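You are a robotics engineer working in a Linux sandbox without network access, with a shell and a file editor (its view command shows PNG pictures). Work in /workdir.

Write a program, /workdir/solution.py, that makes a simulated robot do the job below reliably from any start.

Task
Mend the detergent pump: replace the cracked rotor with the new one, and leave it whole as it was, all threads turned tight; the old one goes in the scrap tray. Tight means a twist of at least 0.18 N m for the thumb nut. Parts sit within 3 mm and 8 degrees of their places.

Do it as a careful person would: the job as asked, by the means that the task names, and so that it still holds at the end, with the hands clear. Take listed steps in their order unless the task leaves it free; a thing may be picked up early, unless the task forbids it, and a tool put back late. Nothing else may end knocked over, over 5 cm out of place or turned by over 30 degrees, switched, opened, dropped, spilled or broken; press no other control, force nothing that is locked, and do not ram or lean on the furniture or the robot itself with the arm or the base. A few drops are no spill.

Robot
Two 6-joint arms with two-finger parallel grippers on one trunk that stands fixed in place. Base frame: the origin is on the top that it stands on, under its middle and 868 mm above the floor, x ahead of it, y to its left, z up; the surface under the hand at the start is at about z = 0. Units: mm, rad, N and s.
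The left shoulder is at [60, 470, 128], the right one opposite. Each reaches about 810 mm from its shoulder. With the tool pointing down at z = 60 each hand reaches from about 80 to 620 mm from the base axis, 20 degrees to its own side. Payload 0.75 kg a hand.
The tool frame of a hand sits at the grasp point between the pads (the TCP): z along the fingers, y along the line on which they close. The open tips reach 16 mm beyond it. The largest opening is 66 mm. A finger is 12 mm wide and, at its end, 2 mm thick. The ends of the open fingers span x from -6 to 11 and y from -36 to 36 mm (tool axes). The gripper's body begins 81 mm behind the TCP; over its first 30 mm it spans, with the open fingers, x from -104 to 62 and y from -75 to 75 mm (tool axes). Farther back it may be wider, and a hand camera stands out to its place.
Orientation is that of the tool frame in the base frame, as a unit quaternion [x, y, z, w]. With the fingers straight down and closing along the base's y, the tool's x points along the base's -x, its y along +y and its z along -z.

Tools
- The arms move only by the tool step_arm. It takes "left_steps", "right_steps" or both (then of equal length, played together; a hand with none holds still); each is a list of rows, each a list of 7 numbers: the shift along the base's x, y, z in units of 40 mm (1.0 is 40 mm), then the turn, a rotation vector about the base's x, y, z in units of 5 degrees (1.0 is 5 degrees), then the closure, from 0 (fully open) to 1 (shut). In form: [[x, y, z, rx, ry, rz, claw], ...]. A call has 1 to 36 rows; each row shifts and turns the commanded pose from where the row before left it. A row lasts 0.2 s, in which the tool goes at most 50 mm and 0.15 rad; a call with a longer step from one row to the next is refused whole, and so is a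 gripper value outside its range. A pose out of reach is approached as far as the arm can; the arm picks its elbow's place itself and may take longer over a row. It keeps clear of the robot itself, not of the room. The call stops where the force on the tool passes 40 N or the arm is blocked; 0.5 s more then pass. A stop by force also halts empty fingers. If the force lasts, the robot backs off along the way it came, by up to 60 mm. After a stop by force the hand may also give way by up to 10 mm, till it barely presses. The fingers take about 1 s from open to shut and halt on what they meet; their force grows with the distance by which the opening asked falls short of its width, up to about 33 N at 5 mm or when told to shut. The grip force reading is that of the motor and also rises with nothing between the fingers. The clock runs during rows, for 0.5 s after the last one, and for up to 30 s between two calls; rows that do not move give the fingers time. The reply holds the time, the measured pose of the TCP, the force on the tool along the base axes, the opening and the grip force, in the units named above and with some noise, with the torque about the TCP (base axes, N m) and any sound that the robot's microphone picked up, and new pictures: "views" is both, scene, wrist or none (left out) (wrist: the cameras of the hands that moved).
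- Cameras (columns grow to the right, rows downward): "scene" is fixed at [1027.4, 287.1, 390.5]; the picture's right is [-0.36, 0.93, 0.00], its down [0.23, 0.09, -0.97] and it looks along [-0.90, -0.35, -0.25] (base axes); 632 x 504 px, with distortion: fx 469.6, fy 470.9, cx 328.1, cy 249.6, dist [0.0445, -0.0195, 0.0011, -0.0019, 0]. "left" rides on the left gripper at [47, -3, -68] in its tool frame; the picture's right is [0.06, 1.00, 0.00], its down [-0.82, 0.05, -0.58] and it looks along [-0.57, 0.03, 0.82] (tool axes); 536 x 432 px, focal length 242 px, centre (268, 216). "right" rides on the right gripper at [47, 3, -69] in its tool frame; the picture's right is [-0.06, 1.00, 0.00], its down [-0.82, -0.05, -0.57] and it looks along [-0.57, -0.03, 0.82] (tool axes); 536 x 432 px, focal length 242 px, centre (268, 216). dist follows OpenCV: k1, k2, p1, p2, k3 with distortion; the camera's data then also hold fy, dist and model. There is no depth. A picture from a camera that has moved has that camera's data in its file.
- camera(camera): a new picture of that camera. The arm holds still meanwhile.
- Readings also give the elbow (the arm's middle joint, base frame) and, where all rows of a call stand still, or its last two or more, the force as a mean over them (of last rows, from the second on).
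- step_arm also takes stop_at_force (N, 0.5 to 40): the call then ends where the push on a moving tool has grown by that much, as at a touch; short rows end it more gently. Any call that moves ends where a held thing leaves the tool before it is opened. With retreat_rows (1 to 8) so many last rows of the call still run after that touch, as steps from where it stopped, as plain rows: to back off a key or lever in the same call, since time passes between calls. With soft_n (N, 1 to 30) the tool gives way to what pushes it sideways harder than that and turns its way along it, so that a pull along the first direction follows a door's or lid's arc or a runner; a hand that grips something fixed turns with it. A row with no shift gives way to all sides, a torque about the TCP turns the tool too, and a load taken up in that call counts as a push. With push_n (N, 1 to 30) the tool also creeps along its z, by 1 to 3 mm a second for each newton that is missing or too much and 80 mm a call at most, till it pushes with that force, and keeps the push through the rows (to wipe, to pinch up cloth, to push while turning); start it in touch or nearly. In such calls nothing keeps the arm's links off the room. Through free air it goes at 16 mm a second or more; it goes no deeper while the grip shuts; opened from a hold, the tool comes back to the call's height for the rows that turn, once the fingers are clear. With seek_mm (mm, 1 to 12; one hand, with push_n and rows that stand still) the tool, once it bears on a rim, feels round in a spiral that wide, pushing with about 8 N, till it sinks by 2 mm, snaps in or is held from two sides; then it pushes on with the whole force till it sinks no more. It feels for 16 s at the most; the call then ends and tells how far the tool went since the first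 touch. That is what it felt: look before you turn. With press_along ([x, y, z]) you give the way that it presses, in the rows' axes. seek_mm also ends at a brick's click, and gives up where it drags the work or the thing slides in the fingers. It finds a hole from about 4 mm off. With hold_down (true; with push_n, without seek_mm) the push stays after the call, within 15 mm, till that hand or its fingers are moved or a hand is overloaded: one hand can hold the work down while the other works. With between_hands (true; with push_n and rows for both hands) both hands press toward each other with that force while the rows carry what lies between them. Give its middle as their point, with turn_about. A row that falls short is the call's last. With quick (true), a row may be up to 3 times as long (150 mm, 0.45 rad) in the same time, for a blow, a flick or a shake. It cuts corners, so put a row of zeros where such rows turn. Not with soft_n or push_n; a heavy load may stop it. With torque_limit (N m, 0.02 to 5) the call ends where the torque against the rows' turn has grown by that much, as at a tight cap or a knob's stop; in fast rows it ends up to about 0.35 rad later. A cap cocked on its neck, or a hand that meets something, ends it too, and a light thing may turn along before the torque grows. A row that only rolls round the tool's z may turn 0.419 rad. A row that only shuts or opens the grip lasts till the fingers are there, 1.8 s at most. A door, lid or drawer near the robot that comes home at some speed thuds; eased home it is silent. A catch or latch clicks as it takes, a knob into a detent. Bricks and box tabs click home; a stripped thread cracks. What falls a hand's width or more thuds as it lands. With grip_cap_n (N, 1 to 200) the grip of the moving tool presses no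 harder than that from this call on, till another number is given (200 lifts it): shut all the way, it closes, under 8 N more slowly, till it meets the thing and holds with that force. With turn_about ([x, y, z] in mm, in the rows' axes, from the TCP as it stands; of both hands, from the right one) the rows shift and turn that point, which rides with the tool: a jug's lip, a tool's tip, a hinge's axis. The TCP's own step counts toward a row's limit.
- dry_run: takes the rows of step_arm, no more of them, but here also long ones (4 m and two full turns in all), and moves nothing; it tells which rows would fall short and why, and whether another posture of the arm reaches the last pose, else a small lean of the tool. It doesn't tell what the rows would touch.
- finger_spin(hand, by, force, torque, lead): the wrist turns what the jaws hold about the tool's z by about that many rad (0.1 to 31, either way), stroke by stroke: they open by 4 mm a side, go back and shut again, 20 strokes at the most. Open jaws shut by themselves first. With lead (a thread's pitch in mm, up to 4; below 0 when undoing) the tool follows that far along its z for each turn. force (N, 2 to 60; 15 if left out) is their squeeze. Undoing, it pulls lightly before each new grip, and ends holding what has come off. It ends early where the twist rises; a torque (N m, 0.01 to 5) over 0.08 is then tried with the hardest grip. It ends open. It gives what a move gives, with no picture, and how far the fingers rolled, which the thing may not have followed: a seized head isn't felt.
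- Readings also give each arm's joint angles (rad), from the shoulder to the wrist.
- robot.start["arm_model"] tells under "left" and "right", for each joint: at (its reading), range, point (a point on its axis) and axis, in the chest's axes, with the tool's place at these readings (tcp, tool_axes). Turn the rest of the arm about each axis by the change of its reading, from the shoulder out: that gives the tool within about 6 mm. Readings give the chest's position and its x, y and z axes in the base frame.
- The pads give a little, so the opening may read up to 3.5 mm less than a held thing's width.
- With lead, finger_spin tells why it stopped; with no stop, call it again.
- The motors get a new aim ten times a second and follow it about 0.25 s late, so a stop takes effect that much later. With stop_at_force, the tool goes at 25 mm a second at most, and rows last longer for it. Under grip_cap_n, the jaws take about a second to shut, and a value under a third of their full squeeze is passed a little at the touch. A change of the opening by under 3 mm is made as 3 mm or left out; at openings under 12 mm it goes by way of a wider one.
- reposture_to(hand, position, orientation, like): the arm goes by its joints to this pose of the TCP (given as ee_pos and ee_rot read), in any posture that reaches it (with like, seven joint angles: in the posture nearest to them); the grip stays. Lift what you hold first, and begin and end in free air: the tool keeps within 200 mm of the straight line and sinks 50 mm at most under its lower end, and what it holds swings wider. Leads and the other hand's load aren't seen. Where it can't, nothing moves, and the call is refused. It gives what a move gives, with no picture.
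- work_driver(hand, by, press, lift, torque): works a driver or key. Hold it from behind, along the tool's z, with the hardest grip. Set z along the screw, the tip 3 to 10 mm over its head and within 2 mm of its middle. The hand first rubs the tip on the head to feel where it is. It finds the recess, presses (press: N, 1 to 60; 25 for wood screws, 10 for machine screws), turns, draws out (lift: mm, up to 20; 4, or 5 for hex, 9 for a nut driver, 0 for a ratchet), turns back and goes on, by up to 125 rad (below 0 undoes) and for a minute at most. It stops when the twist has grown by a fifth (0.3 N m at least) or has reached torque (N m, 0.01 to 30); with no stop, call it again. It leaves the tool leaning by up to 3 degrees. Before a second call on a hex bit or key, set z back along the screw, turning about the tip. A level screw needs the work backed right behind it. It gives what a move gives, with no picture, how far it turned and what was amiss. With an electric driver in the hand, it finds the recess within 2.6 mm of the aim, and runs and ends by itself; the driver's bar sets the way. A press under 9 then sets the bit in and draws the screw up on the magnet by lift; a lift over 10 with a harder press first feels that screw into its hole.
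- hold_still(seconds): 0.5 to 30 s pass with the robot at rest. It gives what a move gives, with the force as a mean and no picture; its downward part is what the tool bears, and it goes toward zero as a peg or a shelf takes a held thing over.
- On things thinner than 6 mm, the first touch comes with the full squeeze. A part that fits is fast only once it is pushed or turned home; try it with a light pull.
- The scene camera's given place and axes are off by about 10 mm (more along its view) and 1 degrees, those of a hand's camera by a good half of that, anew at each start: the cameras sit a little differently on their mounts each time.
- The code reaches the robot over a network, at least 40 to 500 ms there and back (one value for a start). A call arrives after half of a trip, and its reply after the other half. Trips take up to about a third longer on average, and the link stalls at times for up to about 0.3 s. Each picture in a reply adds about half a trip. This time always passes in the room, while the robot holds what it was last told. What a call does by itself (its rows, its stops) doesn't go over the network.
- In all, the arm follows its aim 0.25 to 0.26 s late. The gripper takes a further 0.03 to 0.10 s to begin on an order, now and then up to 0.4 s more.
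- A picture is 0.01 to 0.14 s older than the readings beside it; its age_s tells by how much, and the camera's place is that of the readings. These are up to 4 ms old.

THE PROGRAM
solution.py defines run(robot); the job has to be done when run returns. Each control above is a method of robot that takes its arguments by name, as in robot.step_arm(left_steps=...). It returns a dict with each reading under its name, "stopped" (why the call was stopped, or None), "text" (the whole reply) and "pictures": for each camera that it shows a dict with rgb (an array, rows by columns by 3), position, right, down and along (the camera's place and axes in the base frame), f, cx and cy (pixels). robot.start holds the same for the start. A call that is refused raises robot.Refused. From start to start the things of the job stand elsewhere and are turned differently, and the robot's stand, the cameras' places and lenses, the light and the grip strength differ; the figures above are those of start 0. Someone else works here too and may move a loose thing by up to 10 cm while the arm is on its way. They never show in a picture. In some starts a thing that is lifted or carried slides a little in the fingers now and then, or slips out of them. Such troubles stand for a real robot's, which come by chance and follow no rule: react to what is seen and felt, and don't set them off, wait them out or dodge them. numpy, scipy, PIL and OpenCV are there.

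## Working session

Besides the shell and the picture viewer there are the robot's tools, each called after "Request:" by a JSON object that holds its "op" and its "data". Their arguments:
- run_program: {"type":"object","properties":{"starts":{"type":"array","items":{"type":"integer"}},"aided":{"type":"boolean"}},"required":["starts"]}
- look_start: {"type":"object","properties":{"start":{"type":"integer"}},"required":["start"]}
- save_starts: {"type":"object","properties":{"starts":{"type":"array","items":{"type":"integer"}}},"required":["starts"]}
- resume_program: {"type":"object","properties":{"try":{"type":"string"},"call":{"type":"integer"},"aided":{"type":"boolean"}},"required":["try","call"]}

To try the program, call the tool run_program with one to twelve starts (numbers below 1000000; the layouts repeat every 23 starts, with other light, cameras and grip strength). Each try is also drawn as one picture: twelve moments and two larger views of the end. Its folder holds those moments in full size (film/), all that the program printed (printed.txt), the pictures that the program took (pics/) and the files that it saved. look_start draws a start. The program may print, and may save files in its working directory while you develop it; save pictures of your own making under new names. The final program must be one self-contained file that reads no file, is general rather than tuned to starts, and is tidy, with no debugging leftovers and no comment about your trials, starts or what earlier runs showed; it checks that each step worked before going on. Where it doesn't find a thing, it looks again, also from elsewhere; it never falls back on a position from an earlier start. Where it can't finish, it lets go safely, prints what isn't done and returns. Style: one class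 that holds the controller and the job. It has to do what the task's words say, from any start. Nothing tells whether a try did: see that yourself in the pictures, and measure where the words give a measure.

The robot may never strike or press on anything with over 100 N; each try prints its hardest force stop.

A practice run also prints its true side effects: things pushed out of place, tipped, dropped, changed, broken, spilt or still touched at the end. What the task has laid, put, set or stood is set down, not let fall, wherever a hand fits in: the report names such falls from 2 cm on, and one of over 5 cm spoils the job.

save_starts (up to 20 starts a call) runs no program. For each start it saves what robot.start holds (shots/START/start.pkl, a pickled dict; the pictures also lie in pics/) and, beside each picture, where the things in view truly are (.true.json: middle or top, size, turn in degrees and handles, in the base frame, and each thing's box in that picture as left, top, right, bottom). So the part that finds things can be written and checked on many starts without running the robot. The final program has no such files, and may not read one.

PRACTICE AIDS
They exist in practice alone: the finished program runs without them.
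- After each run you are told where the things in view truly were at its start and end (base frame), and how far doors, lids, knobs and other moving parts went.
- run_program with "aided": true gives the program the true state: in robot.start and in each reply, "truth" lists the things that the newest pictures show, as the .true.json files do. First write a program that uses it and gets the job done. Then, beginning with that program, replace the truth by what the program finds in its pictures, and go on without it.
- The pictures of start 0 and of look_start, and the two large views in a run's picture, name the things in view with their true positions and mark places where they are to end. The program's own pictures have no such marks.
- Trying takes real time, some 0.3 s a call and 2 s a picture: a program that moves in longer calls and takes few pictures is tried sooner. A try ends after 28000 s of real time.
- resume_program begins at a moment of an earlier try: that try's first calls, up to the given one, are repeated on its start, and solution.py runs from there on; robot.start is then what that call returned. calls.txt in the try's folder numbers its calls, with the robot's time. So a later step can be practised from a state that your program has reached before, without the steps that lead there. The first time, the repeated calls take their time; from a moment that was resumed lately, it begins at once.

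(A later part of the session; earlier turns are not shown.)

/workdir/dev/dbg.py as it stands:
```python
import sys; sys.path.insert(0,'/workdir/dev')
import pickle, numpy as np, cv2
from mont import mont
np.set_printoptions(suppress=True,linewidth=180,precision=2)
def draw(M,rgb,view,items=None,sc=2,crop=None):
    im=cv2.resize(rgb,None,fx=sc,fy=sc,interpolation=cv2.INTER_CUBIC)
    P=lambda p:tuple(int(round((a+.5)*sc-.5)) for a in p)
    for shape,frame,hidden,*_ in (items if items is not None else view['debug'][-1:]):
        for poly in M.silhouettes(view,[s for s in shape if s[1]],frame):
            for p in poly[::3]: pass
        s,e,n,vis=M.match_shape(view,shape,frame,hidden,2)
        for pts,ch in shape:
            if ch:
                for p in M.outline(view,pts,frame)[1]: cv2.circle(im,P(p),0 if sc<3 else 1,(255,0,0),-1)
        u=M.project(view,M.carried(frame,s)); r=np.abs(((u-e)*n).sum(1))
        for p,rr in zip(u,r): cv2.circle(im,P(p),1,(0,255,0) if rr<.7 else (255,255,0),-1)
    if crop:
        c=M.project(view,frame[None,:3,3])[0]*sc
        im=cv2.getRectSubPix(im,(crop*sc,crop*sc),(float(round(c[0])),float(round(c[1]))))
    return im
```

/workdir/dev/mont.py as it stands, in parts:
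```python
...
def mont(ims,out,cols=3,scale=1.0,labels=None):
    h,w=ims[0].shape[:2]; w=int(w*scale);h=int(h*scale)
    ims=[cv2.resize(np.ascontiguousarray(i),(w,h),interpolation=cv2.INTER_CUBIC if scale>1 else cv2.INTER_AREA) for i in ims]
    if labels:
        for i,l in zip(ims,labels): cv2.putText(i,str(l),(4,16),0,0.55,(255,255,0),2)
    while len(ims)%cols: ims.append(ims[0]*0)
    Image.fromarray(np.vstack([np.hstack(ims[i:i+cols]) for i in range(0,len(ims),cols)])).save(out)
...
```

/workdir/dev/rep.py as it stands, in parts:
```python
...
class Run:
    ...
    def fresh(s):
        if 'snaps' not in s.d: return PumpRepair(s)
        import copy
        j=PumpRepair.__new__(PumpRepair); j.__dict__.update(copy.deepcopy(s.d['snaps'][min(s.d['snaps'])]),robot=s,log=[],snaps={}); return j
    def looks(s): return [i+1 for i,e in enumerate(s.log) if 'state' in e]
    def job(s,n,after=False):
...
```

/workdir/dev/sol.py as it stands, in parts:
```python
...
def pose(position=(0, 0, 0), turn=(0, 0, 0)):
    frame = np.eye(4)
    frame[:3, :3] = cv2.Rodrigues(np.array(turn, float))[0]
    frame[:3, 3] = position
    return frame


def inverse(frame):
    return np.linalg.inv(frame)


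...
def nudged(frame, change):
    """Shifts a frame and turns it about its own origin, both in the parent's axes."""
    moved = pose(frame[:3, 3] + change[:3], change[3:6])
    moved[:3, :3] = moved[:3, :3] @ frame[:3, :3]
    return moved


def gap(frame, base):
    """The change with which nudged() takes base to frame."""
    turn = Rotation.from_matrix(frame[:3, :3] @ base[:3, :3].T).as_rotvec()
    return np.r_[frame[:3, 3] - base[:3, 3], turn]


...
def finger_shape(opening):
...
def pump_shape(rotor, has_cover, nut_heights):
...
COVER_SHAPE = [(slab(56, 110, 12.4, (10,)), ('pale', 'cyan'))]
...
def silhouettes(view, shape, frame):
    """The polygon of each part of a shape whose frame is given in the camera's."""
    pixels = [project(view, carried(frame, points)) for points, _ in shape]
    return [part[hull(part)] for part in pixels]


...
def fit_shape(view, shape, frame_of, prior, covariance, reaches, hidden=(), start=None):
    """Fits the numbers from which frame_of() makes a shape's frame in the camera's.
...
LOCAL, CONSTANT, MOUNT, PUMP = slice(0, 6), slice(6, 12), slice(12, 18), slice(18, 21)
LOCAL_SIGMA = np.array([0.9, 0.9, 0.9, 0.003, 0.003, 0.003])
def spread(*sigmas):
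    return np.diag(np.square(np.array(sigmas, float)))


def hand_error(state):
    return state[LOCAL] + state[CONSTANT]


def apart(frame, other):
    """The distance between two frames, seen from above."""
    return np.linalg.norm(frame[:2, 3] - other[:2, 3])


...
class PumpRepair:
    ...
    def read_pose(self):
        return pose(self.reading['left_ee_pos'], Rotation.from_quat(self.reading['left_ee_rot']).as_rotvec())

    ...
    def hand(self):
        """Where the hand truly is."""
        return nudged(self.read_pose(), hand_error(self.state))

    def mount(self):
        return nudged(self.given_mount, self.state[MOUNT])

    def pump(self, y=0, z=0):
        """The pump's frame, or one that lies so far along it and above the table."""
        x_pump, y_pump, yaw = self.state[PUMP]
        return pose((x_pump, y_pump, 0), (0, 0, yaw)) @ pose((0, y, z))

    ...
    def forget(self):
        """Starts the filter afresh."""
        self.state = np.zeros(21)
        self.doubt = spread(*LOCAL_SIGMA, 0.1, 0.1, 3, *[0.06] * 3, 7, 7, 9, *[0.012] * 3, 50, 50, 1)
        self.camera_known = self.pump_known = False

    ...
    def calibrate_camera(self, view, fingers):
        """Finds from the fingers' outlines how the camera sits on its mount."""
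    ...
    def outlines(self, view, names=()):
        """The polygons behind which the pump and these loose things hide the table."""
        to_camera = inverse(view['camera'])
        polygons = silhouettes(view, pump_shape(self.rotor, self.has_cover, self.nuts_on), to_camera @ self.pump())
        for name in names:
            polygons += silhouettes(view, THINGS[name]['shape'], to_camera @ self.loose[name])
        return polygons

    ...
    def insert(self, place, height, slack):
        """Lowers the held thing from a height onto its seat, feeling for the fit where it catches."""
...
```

View /workdir/dev/m.png

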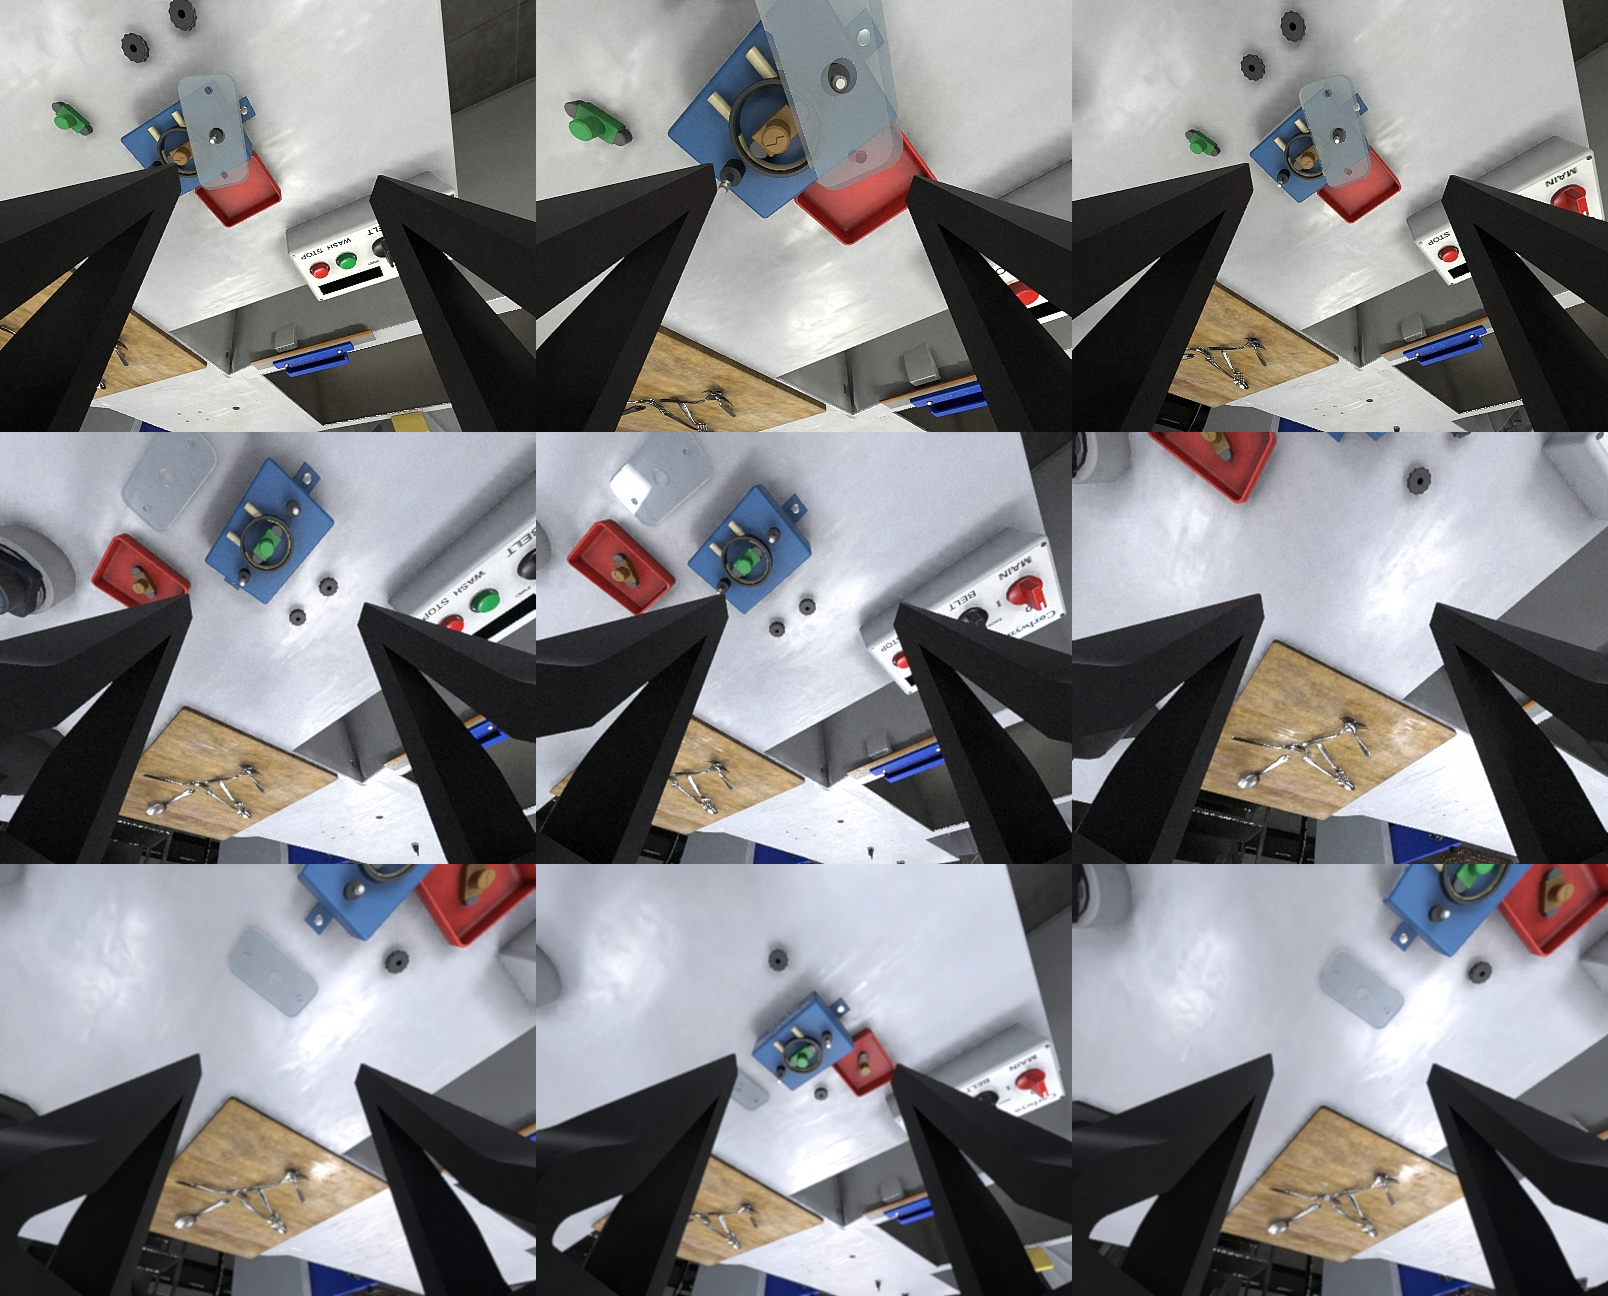

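```bash
cd /workdir/dev && cat > v2.py <<'E'
from rep import *
import glob
for p in sorted(glob.glob('/workdir/runs/014_*')):
    R=Run(p); out=[]
    for n in R.looks():
        e=R.log[n-1]
        if e.get('held') and 'hold_after' in e and e['hold_after'] is not None:
            g=gap(e['hold_after'],e['hold'])
            if np.linalg.norm(g[:3])>1.5 or np.degrees(np.linalg.norm(g[3:]))>3: out.append((n,e['held'],g[:3].round(1).tolist(),np.degrees(g[3:]).round().tolist()))
    print(p[-8:],max(e['left_finger_force'] for e in R.log),out)
E
python3 v2.py; python3 -c "import mujoco" ; grep -h "hold" ../runs/014_start5/notes.txt | awk '{print $1,$2,$4,$5}' | tr '\n' ';' | cut -c1-900
```

```text
_start10 1.2 []
_start11 33.8 [(270, 'new rotor', [-1.6, -0.0, -0.2], [0.0, -0.0, 0.0])]
_start13 33.9 [(310, 'cover', [-0.2, -0.0, 2.2], [0.0, 1.0, 0.0])]
_start19 33.6 [(109, 'first nut', [1.1, -0.0, 1.1], [0.0, -0.0, 0.0])]
4_start2 33.7 []
_start22 33.8 [(241, 'old rotor', [0.3, 0.1, 0.7], [0.0, -0.0, -7.0]), (298, 'cover', [0.2, -0.2, 6.1], [-0.0, -0.0, -0.0])]
4_start4 33.7 []
4_start5 34.0 [(240, 'old rotor', [0.0, -0.1, 2.2], [0.0, -3.0, -10.0])]
4_start7 33.9 []
4_start9 33.5 []
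97 152.2 first nut;101 160.5 first nut;103 163.1 first nut;178 283.3 second nut;182 289.9 second nut;184 292.5 second nut;208 323.8 cover [;212 330.3 cover [;214 332.8 cover [;234 358.9 old rotor;237 363.3 old rotor;240 367.8 old rotor;242 370.4 old rotor;263 395.9 new rotor;289 426.6 new rotor;293 432.1 new rotor;297 436.6 new rotor;302 441.6 new rotor;363 528.7 cover [;366 534.6 cover [;371 540.4 cover [;397 570.1 first nut;400 576.4 first nut;405 582.2 first nut;410 587.2 first nut;415 592.0 first nut;496 726.0 first nut;499 729.3 first nut;502 732.5 first nut;518 750.9 second nut;521 756.7 second nut;525 761.0 second nut;528 763.9 second nut;602 885.6 second nut;605 888.8 second nut;608 892.2 second nut;611 895.6 second nut;614 898.8 second nut;617 902.1 second nut;620 905.3 second nut;623 908.5 second nut;
```

```bash
cd /workdir/dev && cat > v3.py <<'E'
from rep import *
R=Run('014_start10'); ims=[]
for n in R.looks()[1:7]+[24,28]:
    j,v=R.job(n,True)
    fr=inverse(v['camera'])@j.pump()
    ims.append(draw(M,j.reading['pictures']['left']['rgb'],v,[(pump_shape(j.rotor,j.has_cover,j.nuts_on),fr,v['hidden']),(finger_shape(j.reading['left_width']),inverse(j.mount()),[])],sc=1))
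mont(ims,'/workdir/dev/m.png',4,0.9)
E
python3 v3.py; for s in 2 4 5 7 9 10 11 13 19 22; do grep surveyed ../runs/014_start$s/notes.txt | cut -c1-150; done
```

```text
  22   34.1 surveyed [318.08 316.94] -0.3 mount [-3.45  3.83  4.47] [0.13 0.97 0.6 ] const [ 0.   -0.    0.12] [1.43 1.3  2.4 ]
  14   27.8 surveyed [267.27 219.18] -1.01 mount [3.44 8.43 3.53] [-0.25  0.15  0.01] const [-0.   -0.   -0.73] [ 1.62 -0.96 -1.11]
  16   25.5 surveyed [317.96 219.66] -0.66 mount [10.62 -4.76 -0.53] [-0.03  0.19 -0.47] const [-0.   -0.   -0.66] [ 1.82 -1.07 -1.49]
  14   21.3 surveyed [170.42 273.06] -0.64 mount [ 5.84 -2.68 -5.03] [ 0.02 -0.14  0.1 ] const [-0.    0.   -0.76] [-0.18 -0.97 -0.83]
  14   24.3 surveyed [265.31 221.66] -2.5 mount [-4.8  -4.14 10.97] [-0.08  0.35 -0.26] const [-0.   -0.   -2.17] [ 2.29 -3.37 -5.93]
  14   19.8 surveyed [311.3  207.28] -1.8 mount [-0.41 -7.78 -5.7 ] [-0.35  1.17 -1.65] const [ 0.   -0.    9.65] [ 5.81 -0.28 -7.03]
  22   38.6 surveyed [322.51 223.32] 0.63 mount [-1.62 -4.15 -1.27] [-0.1   0.3   0.19] const [0.   0.   1.41] [-1.97  0.54  3.53]
  14   22.4 surveyed [268.47 275.2 ] -1.04 mount [ 14.17  -0.99 -12.13] [ 0.31  0.49 -0.01] const [-0.    0.   -0.06] [ 0.07 -2.06  0.89]
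  14   21.6 surveyed [269.87 222.19] -0.28 mount [6.23 1.19 1.76] [ 0.5   0.31 -0.56] const [-0.   -0.   -1.73] [ 0.28 -1.   -2.65]
  14   20.3 surveyed [221.64 224.41] -0.45 mount [-3.28 -4.34  0.38] [-0.42 -0.37  0.13] const [-0.    0.    1.36] [-1.03 -1.42 -3.95]
```

View /workdir/dev/m.png

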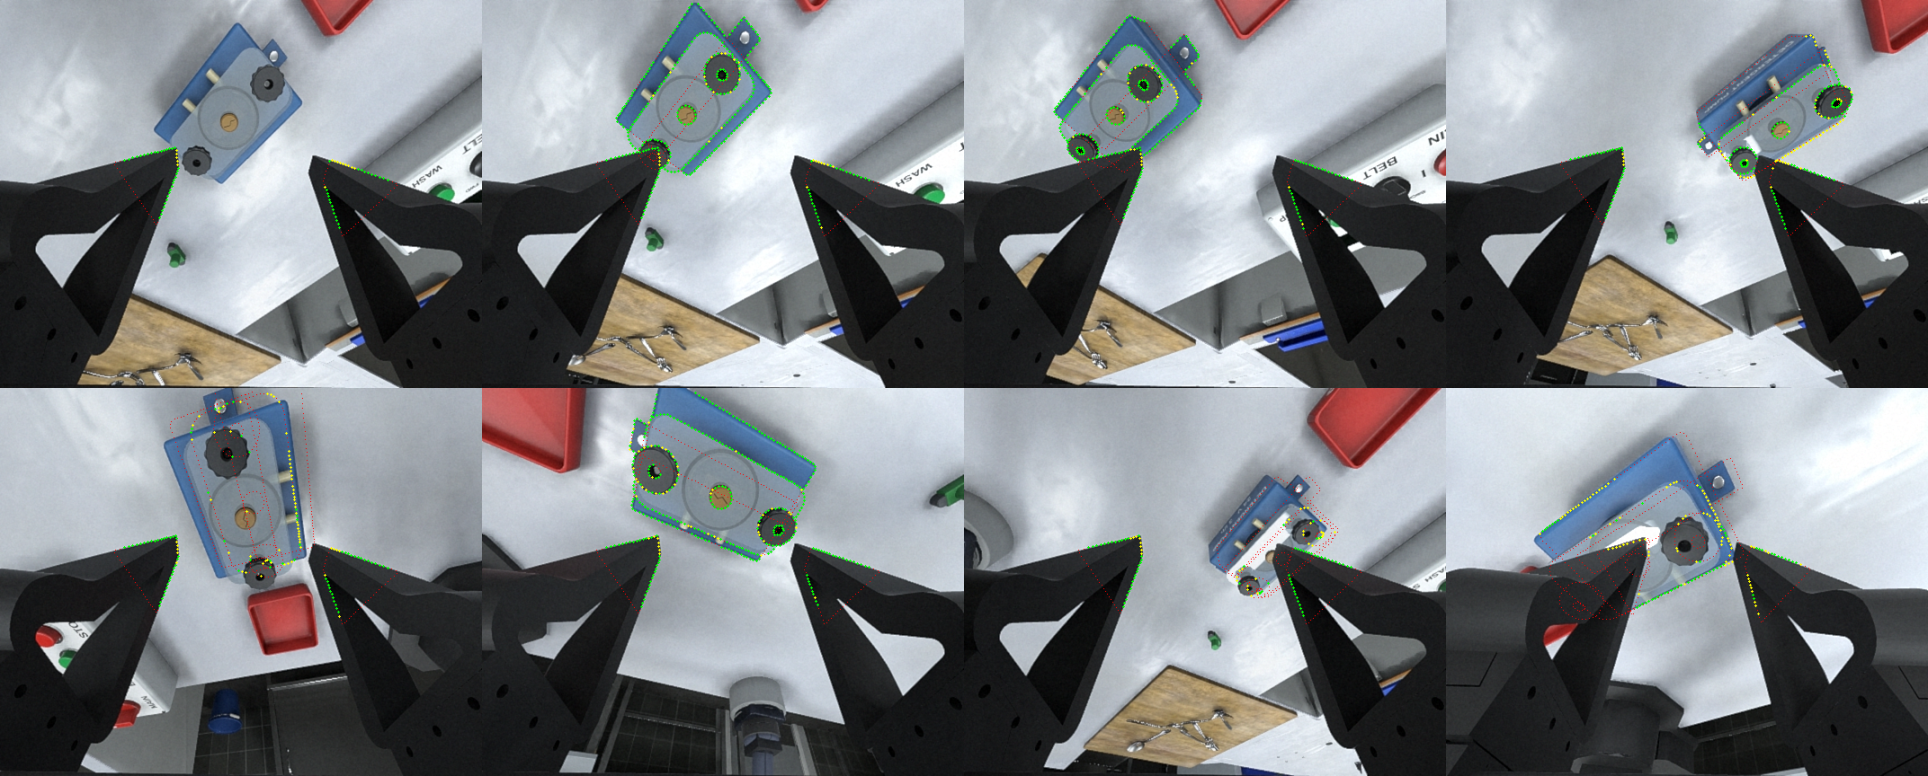

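```bash
cd /workdir/dev && cat > v4.py <<'E'
from rep import *
R=Run('014_start10'); L=R.looks()[1:7]
JV=[R.job(n,True) for n in L]
def passes(start,fingers=True,k=4):
    est=start.copy()
    for it in range(k):
        j=R.fresh(); j.note=lambda *a:None; j.forget(); j.state[PUMP]=est[PUMP]; out=[]
        for i,(jj,v) in enumerate(JV):
            j.reading=jj.reading
            if i==0 and fingers: j.calibrate_camera(v,finger_shape(j.reading['left_width']))
            j.state[LOCAL]=0; j.doubt[LOCAL]=0; j.doubt[:,LOCAL]=0; j.doubt[LOCAL,LOCAL]=spread(*LOCAL_SIGMA)
            read=j.read_pose()
            def frame_of(state):
                camera = nudged(read, hand_error(state)) @ nudged(j.given_mount, state[MOUNT])
                return inverse(camera) @ pose((*state[PUMP][:2], 0), (0, 0, state[PUMP][2]))
            fits=[fit_shape(v,pump_shape(j.rotor,j.has_cover,j.nuts_on),frame_of,j.state,j.doubt,re,v['hidden'],start=s) for s in (est,j.state) for re in ((16,10,6,3,2),(30,24,16,10,6,3,2))]
            s,d,g,sh=max(fits,key=lambda f:f[2]); out.append((g,round(sh,2)))
            if sh>.6: j.state,j.doubt=s,d
        est=j.state.copy(); print(it,[(int(a),float(b)) for a,b in out],est[6:9],np.degrees(est[9:12]),est[12:15],np.degrees(est[15:18]),est[18:20],np.degrees(est[20]))
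    return est
s0=JV[0][0].state.copy(); s0=R.log[L[1]-1]['state'].copy()
print(s0)
passes(s0,True); passes(s0,False)
j,v=JV[0]
im=draw(M,j.reading['pictures']['left']['rgb'],v,[(finger_shape(j.reading['left_width']),inverse(j.mount()),[])],sc=3)
cv2.imwrite('m.png',im[400:950,100:1550,::-1])
E
python3 v4.py
```

```text
[ -0.    -0.     0.96   0.     0.     0.    -0.    -0.    10.7    0.12   0.     0.     0.84  -6.7   -5.11   0.     0.    -0.02 313.25 205.82   0.08]
0 [(269, 0.95), (283, 0.98), (231, 0.91), (145, 0.59), (331, 0.96), (310, 0.94)] [-0.   -0.    9.18] [ 6.09 -0.37 -8.83] [-0.15 -7.28 -5.85] [-0.13  1.04 -1.49] [313.37 209.67] -3.639060246851794
1 [(269, 0.95), (283, 0.98), (231, 0.91), (145, 0.59), (331, 0.96), (310, 0.94)] [ 0.   -0.    9.18] [ 6.09 -0.37 -8.83] [-0.14 -7.28 -5.85] [-0.13  1.04 -1.49] [313.37 209.67] -3.6433189756640427
2 [(269, 0.95), (283, 0.98), (231, 0.91), (145, 0.59), (331, 0.96), (310, 0.94)] [ 0.   -0.    9.18] [ 6.09 -0.37 -8.83] [-0.14 -7.28 -5.85] [-0.13  1.04 -1.49] [313.37 209.67] -3.6434304979193475
3 [(269, 0.95), (283, 0.98), (231, 0.91), (145, 0.59), (331, 0.96), (310, 0.94)] [0.   0.   9.18] [ 6.09 -0.37 -8.83] [-0.14 -7.28 -5.85] [-0.13  1.04 -1.49] [313.37 209.67] -3.6430714416510432
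0 [(266, 0.95), (283, 0.98), (233, 0.91), (146, 0.6), (330, 0.97), (311, 0.95)] [-0.   -0.    3.41] [ 6.12 -0.09 -4.31] [  3.93  -3.62 -11.56] [-0.11  0.93 -0.08] [314.01 210.57] -0.5215196996388921
1 [(266, 0.95), (283, 0.98), (233, 0.91), (146, 0.6), (330, 0.97), (311, 0.95)] [-0.    0.    3.41] [ 6.12 -0.1  -4.32] [  3.92  -3.62 -11.55] [-0.11  0.93 -0.08] [314.01 210.57] -0.529863195981983
2 [(266, 0.95), (283, 0.98), (233, 0.91), (146, 0.6), (332, 0.97), (310, 0.94)] [-0.   -0.    3.41] [ 6.12 -0.1  -4.32] [  3.93  -3.62 -11.55] [-0.11  0.93 -0.08] [314.01 210.57] -0.5262353569065334
3 [(266, 0.95), (283, 0.98), (233, 0.91), (146, 0.6), (330, 0.97), (311, 0.95)] [0.   0.   3.41] [ 6.12 -0.1  -4.32] [  3.92  -3.62 -11.55] [-0.11  0.93 -0.08] [314.01 210.57] -0.5288686823147288
```

View /workdir/dev/m.png

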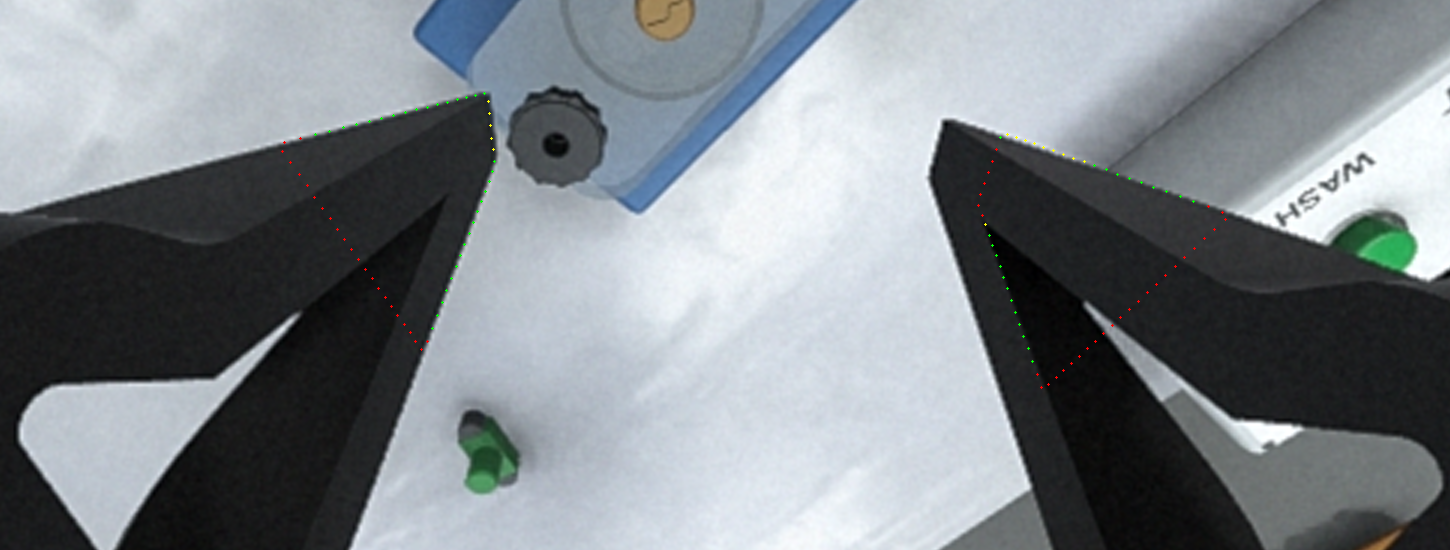

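```bash
cd /workdir/dev && cat > v5.py <<'E'
from rep import *
import glob
for p in sorted(glob.glob('/workdir/runs/014_*')):
    R=Run(p); A=[];B=[]
    for n in R.looks():
        e=R.log[n-1]
        if 'cover' in e['loose'] and not e['held'] and len(A)<8:
            j,v=R.job(n,True)
            tr=[t for t in e['truth'] if t['name']=='pump cover']
            if not tr or apart(pose(tr[0].get('middle',tr[0].get('pos'))),j.loose['cover'])>15: continue
            fr=inverse(v['camera'])@j.loose['cover']
            m=np.zeros(v['size'][::-1],np.uint8)
            cv2.fillConvexPoly(m,np.clip(silhouettes(v,COVER_SHAPE,fr)[0],-3000,3000).astype(np.int32),1)
            ins=cv2.erode(m,np.ones((11,11))); out=cv2.dilate(m,np.ones((41,41)))-cv2.dilate(m,np.ones((15,15)))
            for h in v['hidden']+j.outlines(v):
                h=np.clip(h,-3000,3000).astype(np.int32); cv2.fillConvexPoly(ins,h,0); cv2.fillConvexPoly(out,h,0)
            if ins.sum()<500: continue
            f=lambda k:(lambda c:np.r_[np.median(c.mean(1)),np.percentile(c[:,1]/c[:,0],[10,50,90])*100,np.percentile(c[:,2]/c[:,0],[10,50,90])*100])(v['rgb'][k>0])
            A.append(f(ins));B.append(f(out))
    T=[e['left_ft_torque'][2] for e in R.log if e['left_finger_force']>30 and e['rows']==2 and abs(e['left_width']-24.5)<1]
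    if A: print(p[-7:],len(A),R.d['gains'],'cover',np.median(A,0).round(1),'table',np.median(B,0).round(1),'Tmax',max(T or [0]))
E
python3 v5.py; python3 - <<'E'
import sys; sys.path.insert(0,'/workdir/dev')
from rep import *
R=Run('014_start9'); j,v=R.job(217,True); print(R.log[216]['truth'][0])
for name,(x,y) in dict(ontable=(270,30),onblue=(285,110),onblue2=(330,110),onred=(330,165),blue=(160,130),blue2=(230,190),red=(320,210),table=(420,100),shadow=(200,40),ring=(262,100)).items():
    c=v['rgb'][y-2:y+3,x-2:x+3].mean((0,1)); print(name,c.round(),(c[1:]/c[0]).round(2))
E
```

```text
start11 8 [0.98 1.   1.02] cover [126.7 102.9 104.1 105.5 103.8 105.  107.2] table [152.3  99.   99.8 100.6  97.2  99.  100.8] Tmax 0.52
start13 3 [1.01 1.   0.99] cover [160.4 102.8 103.8 104.4 103.6 105.  105.9] table [181.8  99.3  99.9 100.6  98.5  99.8 100.9] Tmax 0.56
start19 5 [1.01 0.99 1.  ] cover [130.7 103.5 104.3 104.9 104.4 105.4 106.2] table [162.6  99.   99.6 100.1  97.5  98.5  99.4] Tmax 0.08
_start2 3 [0.95 0.99 1.07] cover [132.7 103.1 103.6 104.1 103.4 104.1 105. ] table [150.   99.4  99.8 100.1  97.9  98.7  99.6] Tmax 0.58
start22 8 [1.03 1.01 0.96] cover [145.5 103.  103.9 104.9 104.7 105.8 107.2] table [181.   98.8  99.7 100.4  97.9  99.3 100.8] Tmax 0
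_start4 4 [1.02 0.99 0.99] cover [153.7 103.1 103.7 104.5 104.4 105.3 106.3] table [189.6  99.   99.7 100.2  97.8  99.3 100.6] Tmax 0.56
_start5 8 [1.04 1.02 0.95] cover [154.4 100.6 103.8 104.5 100.4 105.  106.1] table [184.3  99.4 100.  104.1  97.7  99.2 105.8] Tmax 0.55
_start7 5 [1.02 1.   0.97] cover [158.7 103.1 103.8 104.7 105.1 106.  107.2] table [194.2  99.2  99.8 100.4  99.  100.1 101.1] Tmax 0.55
_start9 8 [1.   0.99 1.01] cover [185.7  99.4  99.9 103.4  99.1 100.  105. ] table [198.6  99.   99.8 100.5  97.9  99.6 100.7] Tmax 0
{'name': 'new rotor', 'centre': [181.0, 102.0, 14.0], 'size': [44.0, 17.0, 28.0], 'yaw': -171.0, 'tilt': 0, 'foot_top_z': [0.0, 28.0]}
ontable [130. 140. 148.] [1.08 1.14]
onblue [129. 137. 141.] [1.07 1.09]
onblue2 [131. 142. 149.] [1.08 1.14]
onred [165. 142. 144.] [0.86 0.87]
blue [ 66.  99. 139.] [1.51 2.11]
blue2 [ 81. 111. 149.] [1.37 1.83]
red [176.  82.  77.] [0.46 0.44]
table [199. 198. 197.] [0.99 0.99]
shadow [107. 107. 107.] [1. 1.]
ring [126. 135. 137.] [1.07 1.08]
```

```bash
cd /workdir/dev && grep -h "measure cover" ../runs/014_start{2,4,7,11,13,19}/notes.txt | awk '{print $1,$(NF-1),$NF}' | tr '\n' ';'; cat > v6.py <<'E'
from rep import *
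ims=[]
for run,ns in (('014_start22',(293,298)),('014_start5',(356,358)),('014_start11',(297,)),('014_start13',(310,))):
    R=Run(run)
    for n in ns:
        j,v=R.job(n,True); e=R.log[n-1]
        fr=inverse(v['camera'])@(j.hand()@e['hold_after'] if j.held else j.loose['cover'])
        hid=silhouettes(v,finger_shape(j.reading['left_width']),inverse(j.mount()))
        ims.append(draw(M,j.reading['pictures']['left']['rgb'],v,[(COVER_SHAPE,fr,hid)],sc=2)[:700,200:900])
        print(run,n,[t for t in e['truth'] if t['name']=='pump cover'][:1],j.loose.get('cover',np.eye(4))[:3,3])
mont(ims,'/workdir/dev/m.png',3,0.8)
E
python3 v6.py
```

```text
297 85 0.78;302 100 0.69;304 83 0.73;332 121 0.85;291 80 0.75;297 124 0.83;299 114 0.76;329 138 0.92;287 100 1.;294 143 0.99;297 129 0.86;321 137 0.91;290 88 0.82;295 99 0.66;297 74 0.56;300 82 0.79;304 97 0.65;306 77 0.63;331 108 0.87;293 71 0.72;299 96 0.72;302 94 0.63;325 142 0.97;295 94 0.89;301 114 0.77;303 108 0.72;324 147 0.98;014_start22 293 [{'name': 'pump cover', 'centre': [277.0, 68.0, 5.0], 'size': [110.0, 56.0, 10.0], 'yaw': -180.0, 'tilt': 0, 'foot_top_z': [0.0, 10.0]}] [280.41  74.24  -0.04]
014_start22 298 [{'name': 'pump cover', 'centre': [277.0, 68.0, 15.0], 'size': [110.0, 56.0, 10.0], 'yaw': -180.0, 'tilt': 0, 'foot_top_z': [10.0, 20.0]}] [0. 0. 0.]
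014_start5 356 [{'name': 'pump cover', 'centre': [319.0, 71.0, 5.0], 'size': [110.0, 56.0, 10.0], 'yaw': 180.0, 'tilt': 0, 'foot_top_z': [0.0, 10.0]}] [313.86  71.54   2.37]
014_start5 358 [{'name': 'pump cover', 'centre': [319.0, 71.0, 5.0], 'size': [110.0, 56.0, 10.0], 'yaw': 180.0, 'tilt': 0, 'foot_top_z': [0.0, 10.0]}] [314.22  70.46   0.95]
014_start11 297 [{'name': 'pump cover', 'centre': [320.0, 71.0, 5.0], 'size': [110.0, 56.0, 10.0], 'yaw': -179.0, 'tilt': 0, 'foot_top_z': [0.0, 10.0]}] [322.92  74.25   1.19]
014_start13 310 [{'name': 'pump cover', 'centre': [273.0, 274.0, 108.0], 'size': [110.0, 56.0, 10.0], 'yaw': -90.0, 'tilt': 0, 'foot_top_z': [103.0, 114.0]}] [0. 0. 0.]
```

View /workdir/dev/m.png

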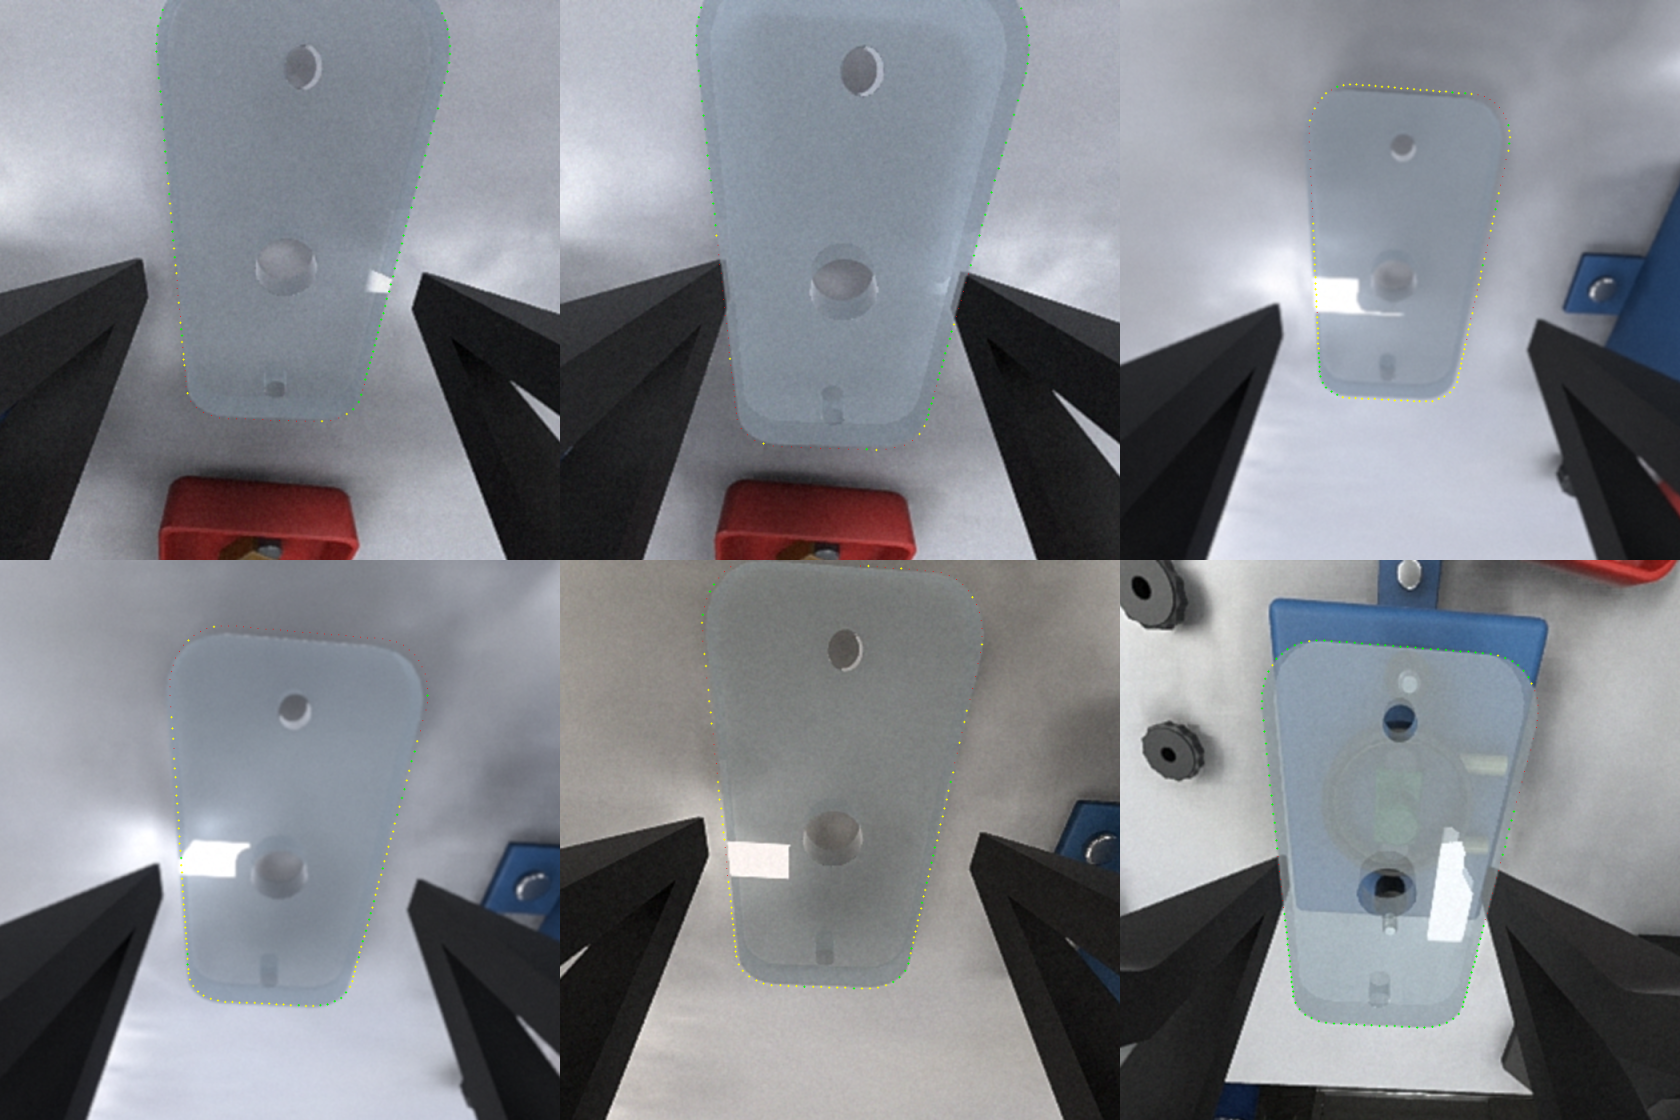

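```bash
cd /workdir/runs && for s in 2 4 5 7 11 13 19 22; do grep -B1 -E "STEP fit_(cover|nut first)" 014_start$s/notes.txt | grep measure | cut -c1-120; done; grep -h -E "wiggle" 014_start*/notes.txt | wc -l; awk '$1>=296 && $1<=312' 014_start5/notes.txt | grep -E "touch|wiggle|lined" | cut -c1-170;  awk '$1>=368 && $1<=386' 014_start5/notes.txt | grep -E "touch|wiggle|lined" | cut -c1-170; grep -h -c "lined up" 014_start*/notes.txt | tr '\n' ' '
```

```text
 294  400.4     measure new rotor [-0.16  0.33 50.76 -0.11 -0.1   0.25] 56 0.75
 332  441.5     measure cover [ 0.16 -0.04 64.34 -0.53 -0.01 -0.13] 121 0.85
 288  532.0     measure new rotor [ 0.25  0.32 50.57 -0.08  0.08  0.21] 51 0.73
 329  594.0     measure cover [-0.17  0.19 64.85  0.56  1.75  0.18] 138 0.92
 313  457.2     measure new rotor [-0.6  -0.5  51.71  0.03  0.07 -0.04] 54 0.78
 382  552.3     measure cover [-0.13  0.12 64.25 -0.15  0.36 -0.01] 146 0.97
 284  406.0     measure new rotor [-0.28  0.35 50.53 -0.01  0.08  0.07] 51 0.76
 321  448.5     measure cover [-0.15  0.12 64.06  0.01  0.18  0.06] 137 0.91
 287  450.1     measure new rotor [ 0.29 -0.28 50.39  0.04 -0.19  0.39] 50 0.74
 331  507.3     measure cover [-0.11  0.07 64.15 -0.23  0.14 -0.02] 108 0.87
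 290  434.6     measure new rotor [-0.51  0.42 51.26  0.25  0.22  0.35] 51 0.77
 325  477.4     measure cover [-0.04 -0.04 64.21 -0.1   0.27 -0.27] 142 0.97
 292  423.1     measure new rotor [-0.26  0.14 50.73  0.17  0.11  0.65] 53 0.78
 324  460.4     measure cover [-0.11  0.06 64.02  0.17  0.18  0.03] 147 0.98
 283  390.6     measure new rotor [ 0.68 -0.34 49.22 -0.19 -0.44  3.07] 32 0.5
4
 297  436.6   lined up [-2.04  0.68 -1.09] [0.24 0.21 0.4 ]
 302  441.6   lined up [0.62 0.46 0.34] [-0.24  0.02 -0.08]
 303  443.1     touch [ 2.64 -0.17 91.78  0.29  0.25 -0.11] 1 miss [-1.57 -0.52  0.64] [-0.36 -0.32 -0.09] F [1.4, -1.2, 0.9]
 304  444.2     touch [ 2.64 -0.17 87.42  0.29  0.25 -0.11] 1 miss [-1.67 -0.52  4.7 ] [-0.25 -0.21 -0.08] F [-3.4, 1.1, 7.9]
 305  448.7     wiggle 5 1.5 miss [-0.27  0.38 -3.6 ] [0.21 0.01 0.27] F [0.9, -0.9, -1.5]
 306  450.0     touch [ 2.64 -0.17 83.52  0.29  0.25 -0.11] 1 miss [-0.27  0.08  0.3 ] [ 0.09 -0.22  0.26] F [0.1, -0.5, 0.5]
 307  451.0     touch [ 2.64 -0.17 80.28  0.29  0.25 -0.11] 1 miss [-0.27 -0.32  0.94] [-0.25 -0.21  0.26] F [0.3, 0.1, 6.1]
 308  451.9     touch [ 2.64 -0.17 81.22  0.29  0.25 -0.11] 4 miss [-0.17 -0.32  0.  ] [-0.25 -0.21  0.26] F [-0.5, 1.6, 3.7]
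 309  453.0     touch [ 2.48 -0.49 81.22  0.04  0.04  0.15] 0. miss [0.1 0.  0.1] [ 0.12 -0.   -0.11] F [1.2, -0.3, 1.4]
 371  540.4   lined up [-0.78  0.07  0.33] [-0.52  0.26  0.13]
 372  542.1     touch [ 0.01  3.06 98.06  0.69  0.04 90.01] 1 miss [-0.81  0.02 -0.2 ] [-0.04  0.09 -0.03] F [-0.4, -0.5, 0.0]
 373  543.2     touch [ 0.01  3.06 92.87  0.69  0.04 90.01] 1 miss [-0.81  0.02  0.3 ] [-0.04  0.09 -0.03] F [0.7, -0.5, 0.8]
 374  544.3     touch [ 0.01  3.06 88.17  0.69  0.04 90.01] 1 miss [-0.71  0.12  0.1 ] [-0.29 -0.15  0.12] F [1.9, -0.4, 1.6]
 375  545.4     touch [ 0.01  3.06 83.27  0.69  0.04 90.01] 1 miss [-0.71  0.12  1.1 ] [-0.04 -0.08  0.13] F [0.7, 0.1, 0.2]
 376  546.3     touch [ 0.01  3.06 80.56  0.69  0.04 90.01] 1 miss [-0.61  0.12  1.1 ] [-0.04 -0.08  0.13] F [-0.6, 0.5, 3.2]
 377  547.2     touch [ 0.01  3.06 81.67  0.69  0.04 90.01] 4 miss [-0.71  0.22  0.  ] [-0.04 -0.08  0.13] F [-0.5, 0.7, 1.9]
 378  548.3     touch [-0.7   3.28 81.67  0.65 -0.03 90.14] 0. miss [-0.1  0.2  0.1] [0.   0.16 0.  ] F [1.4, -0.7, -1.2]
0 5 6 4 5 1 7 8 6 0 
```

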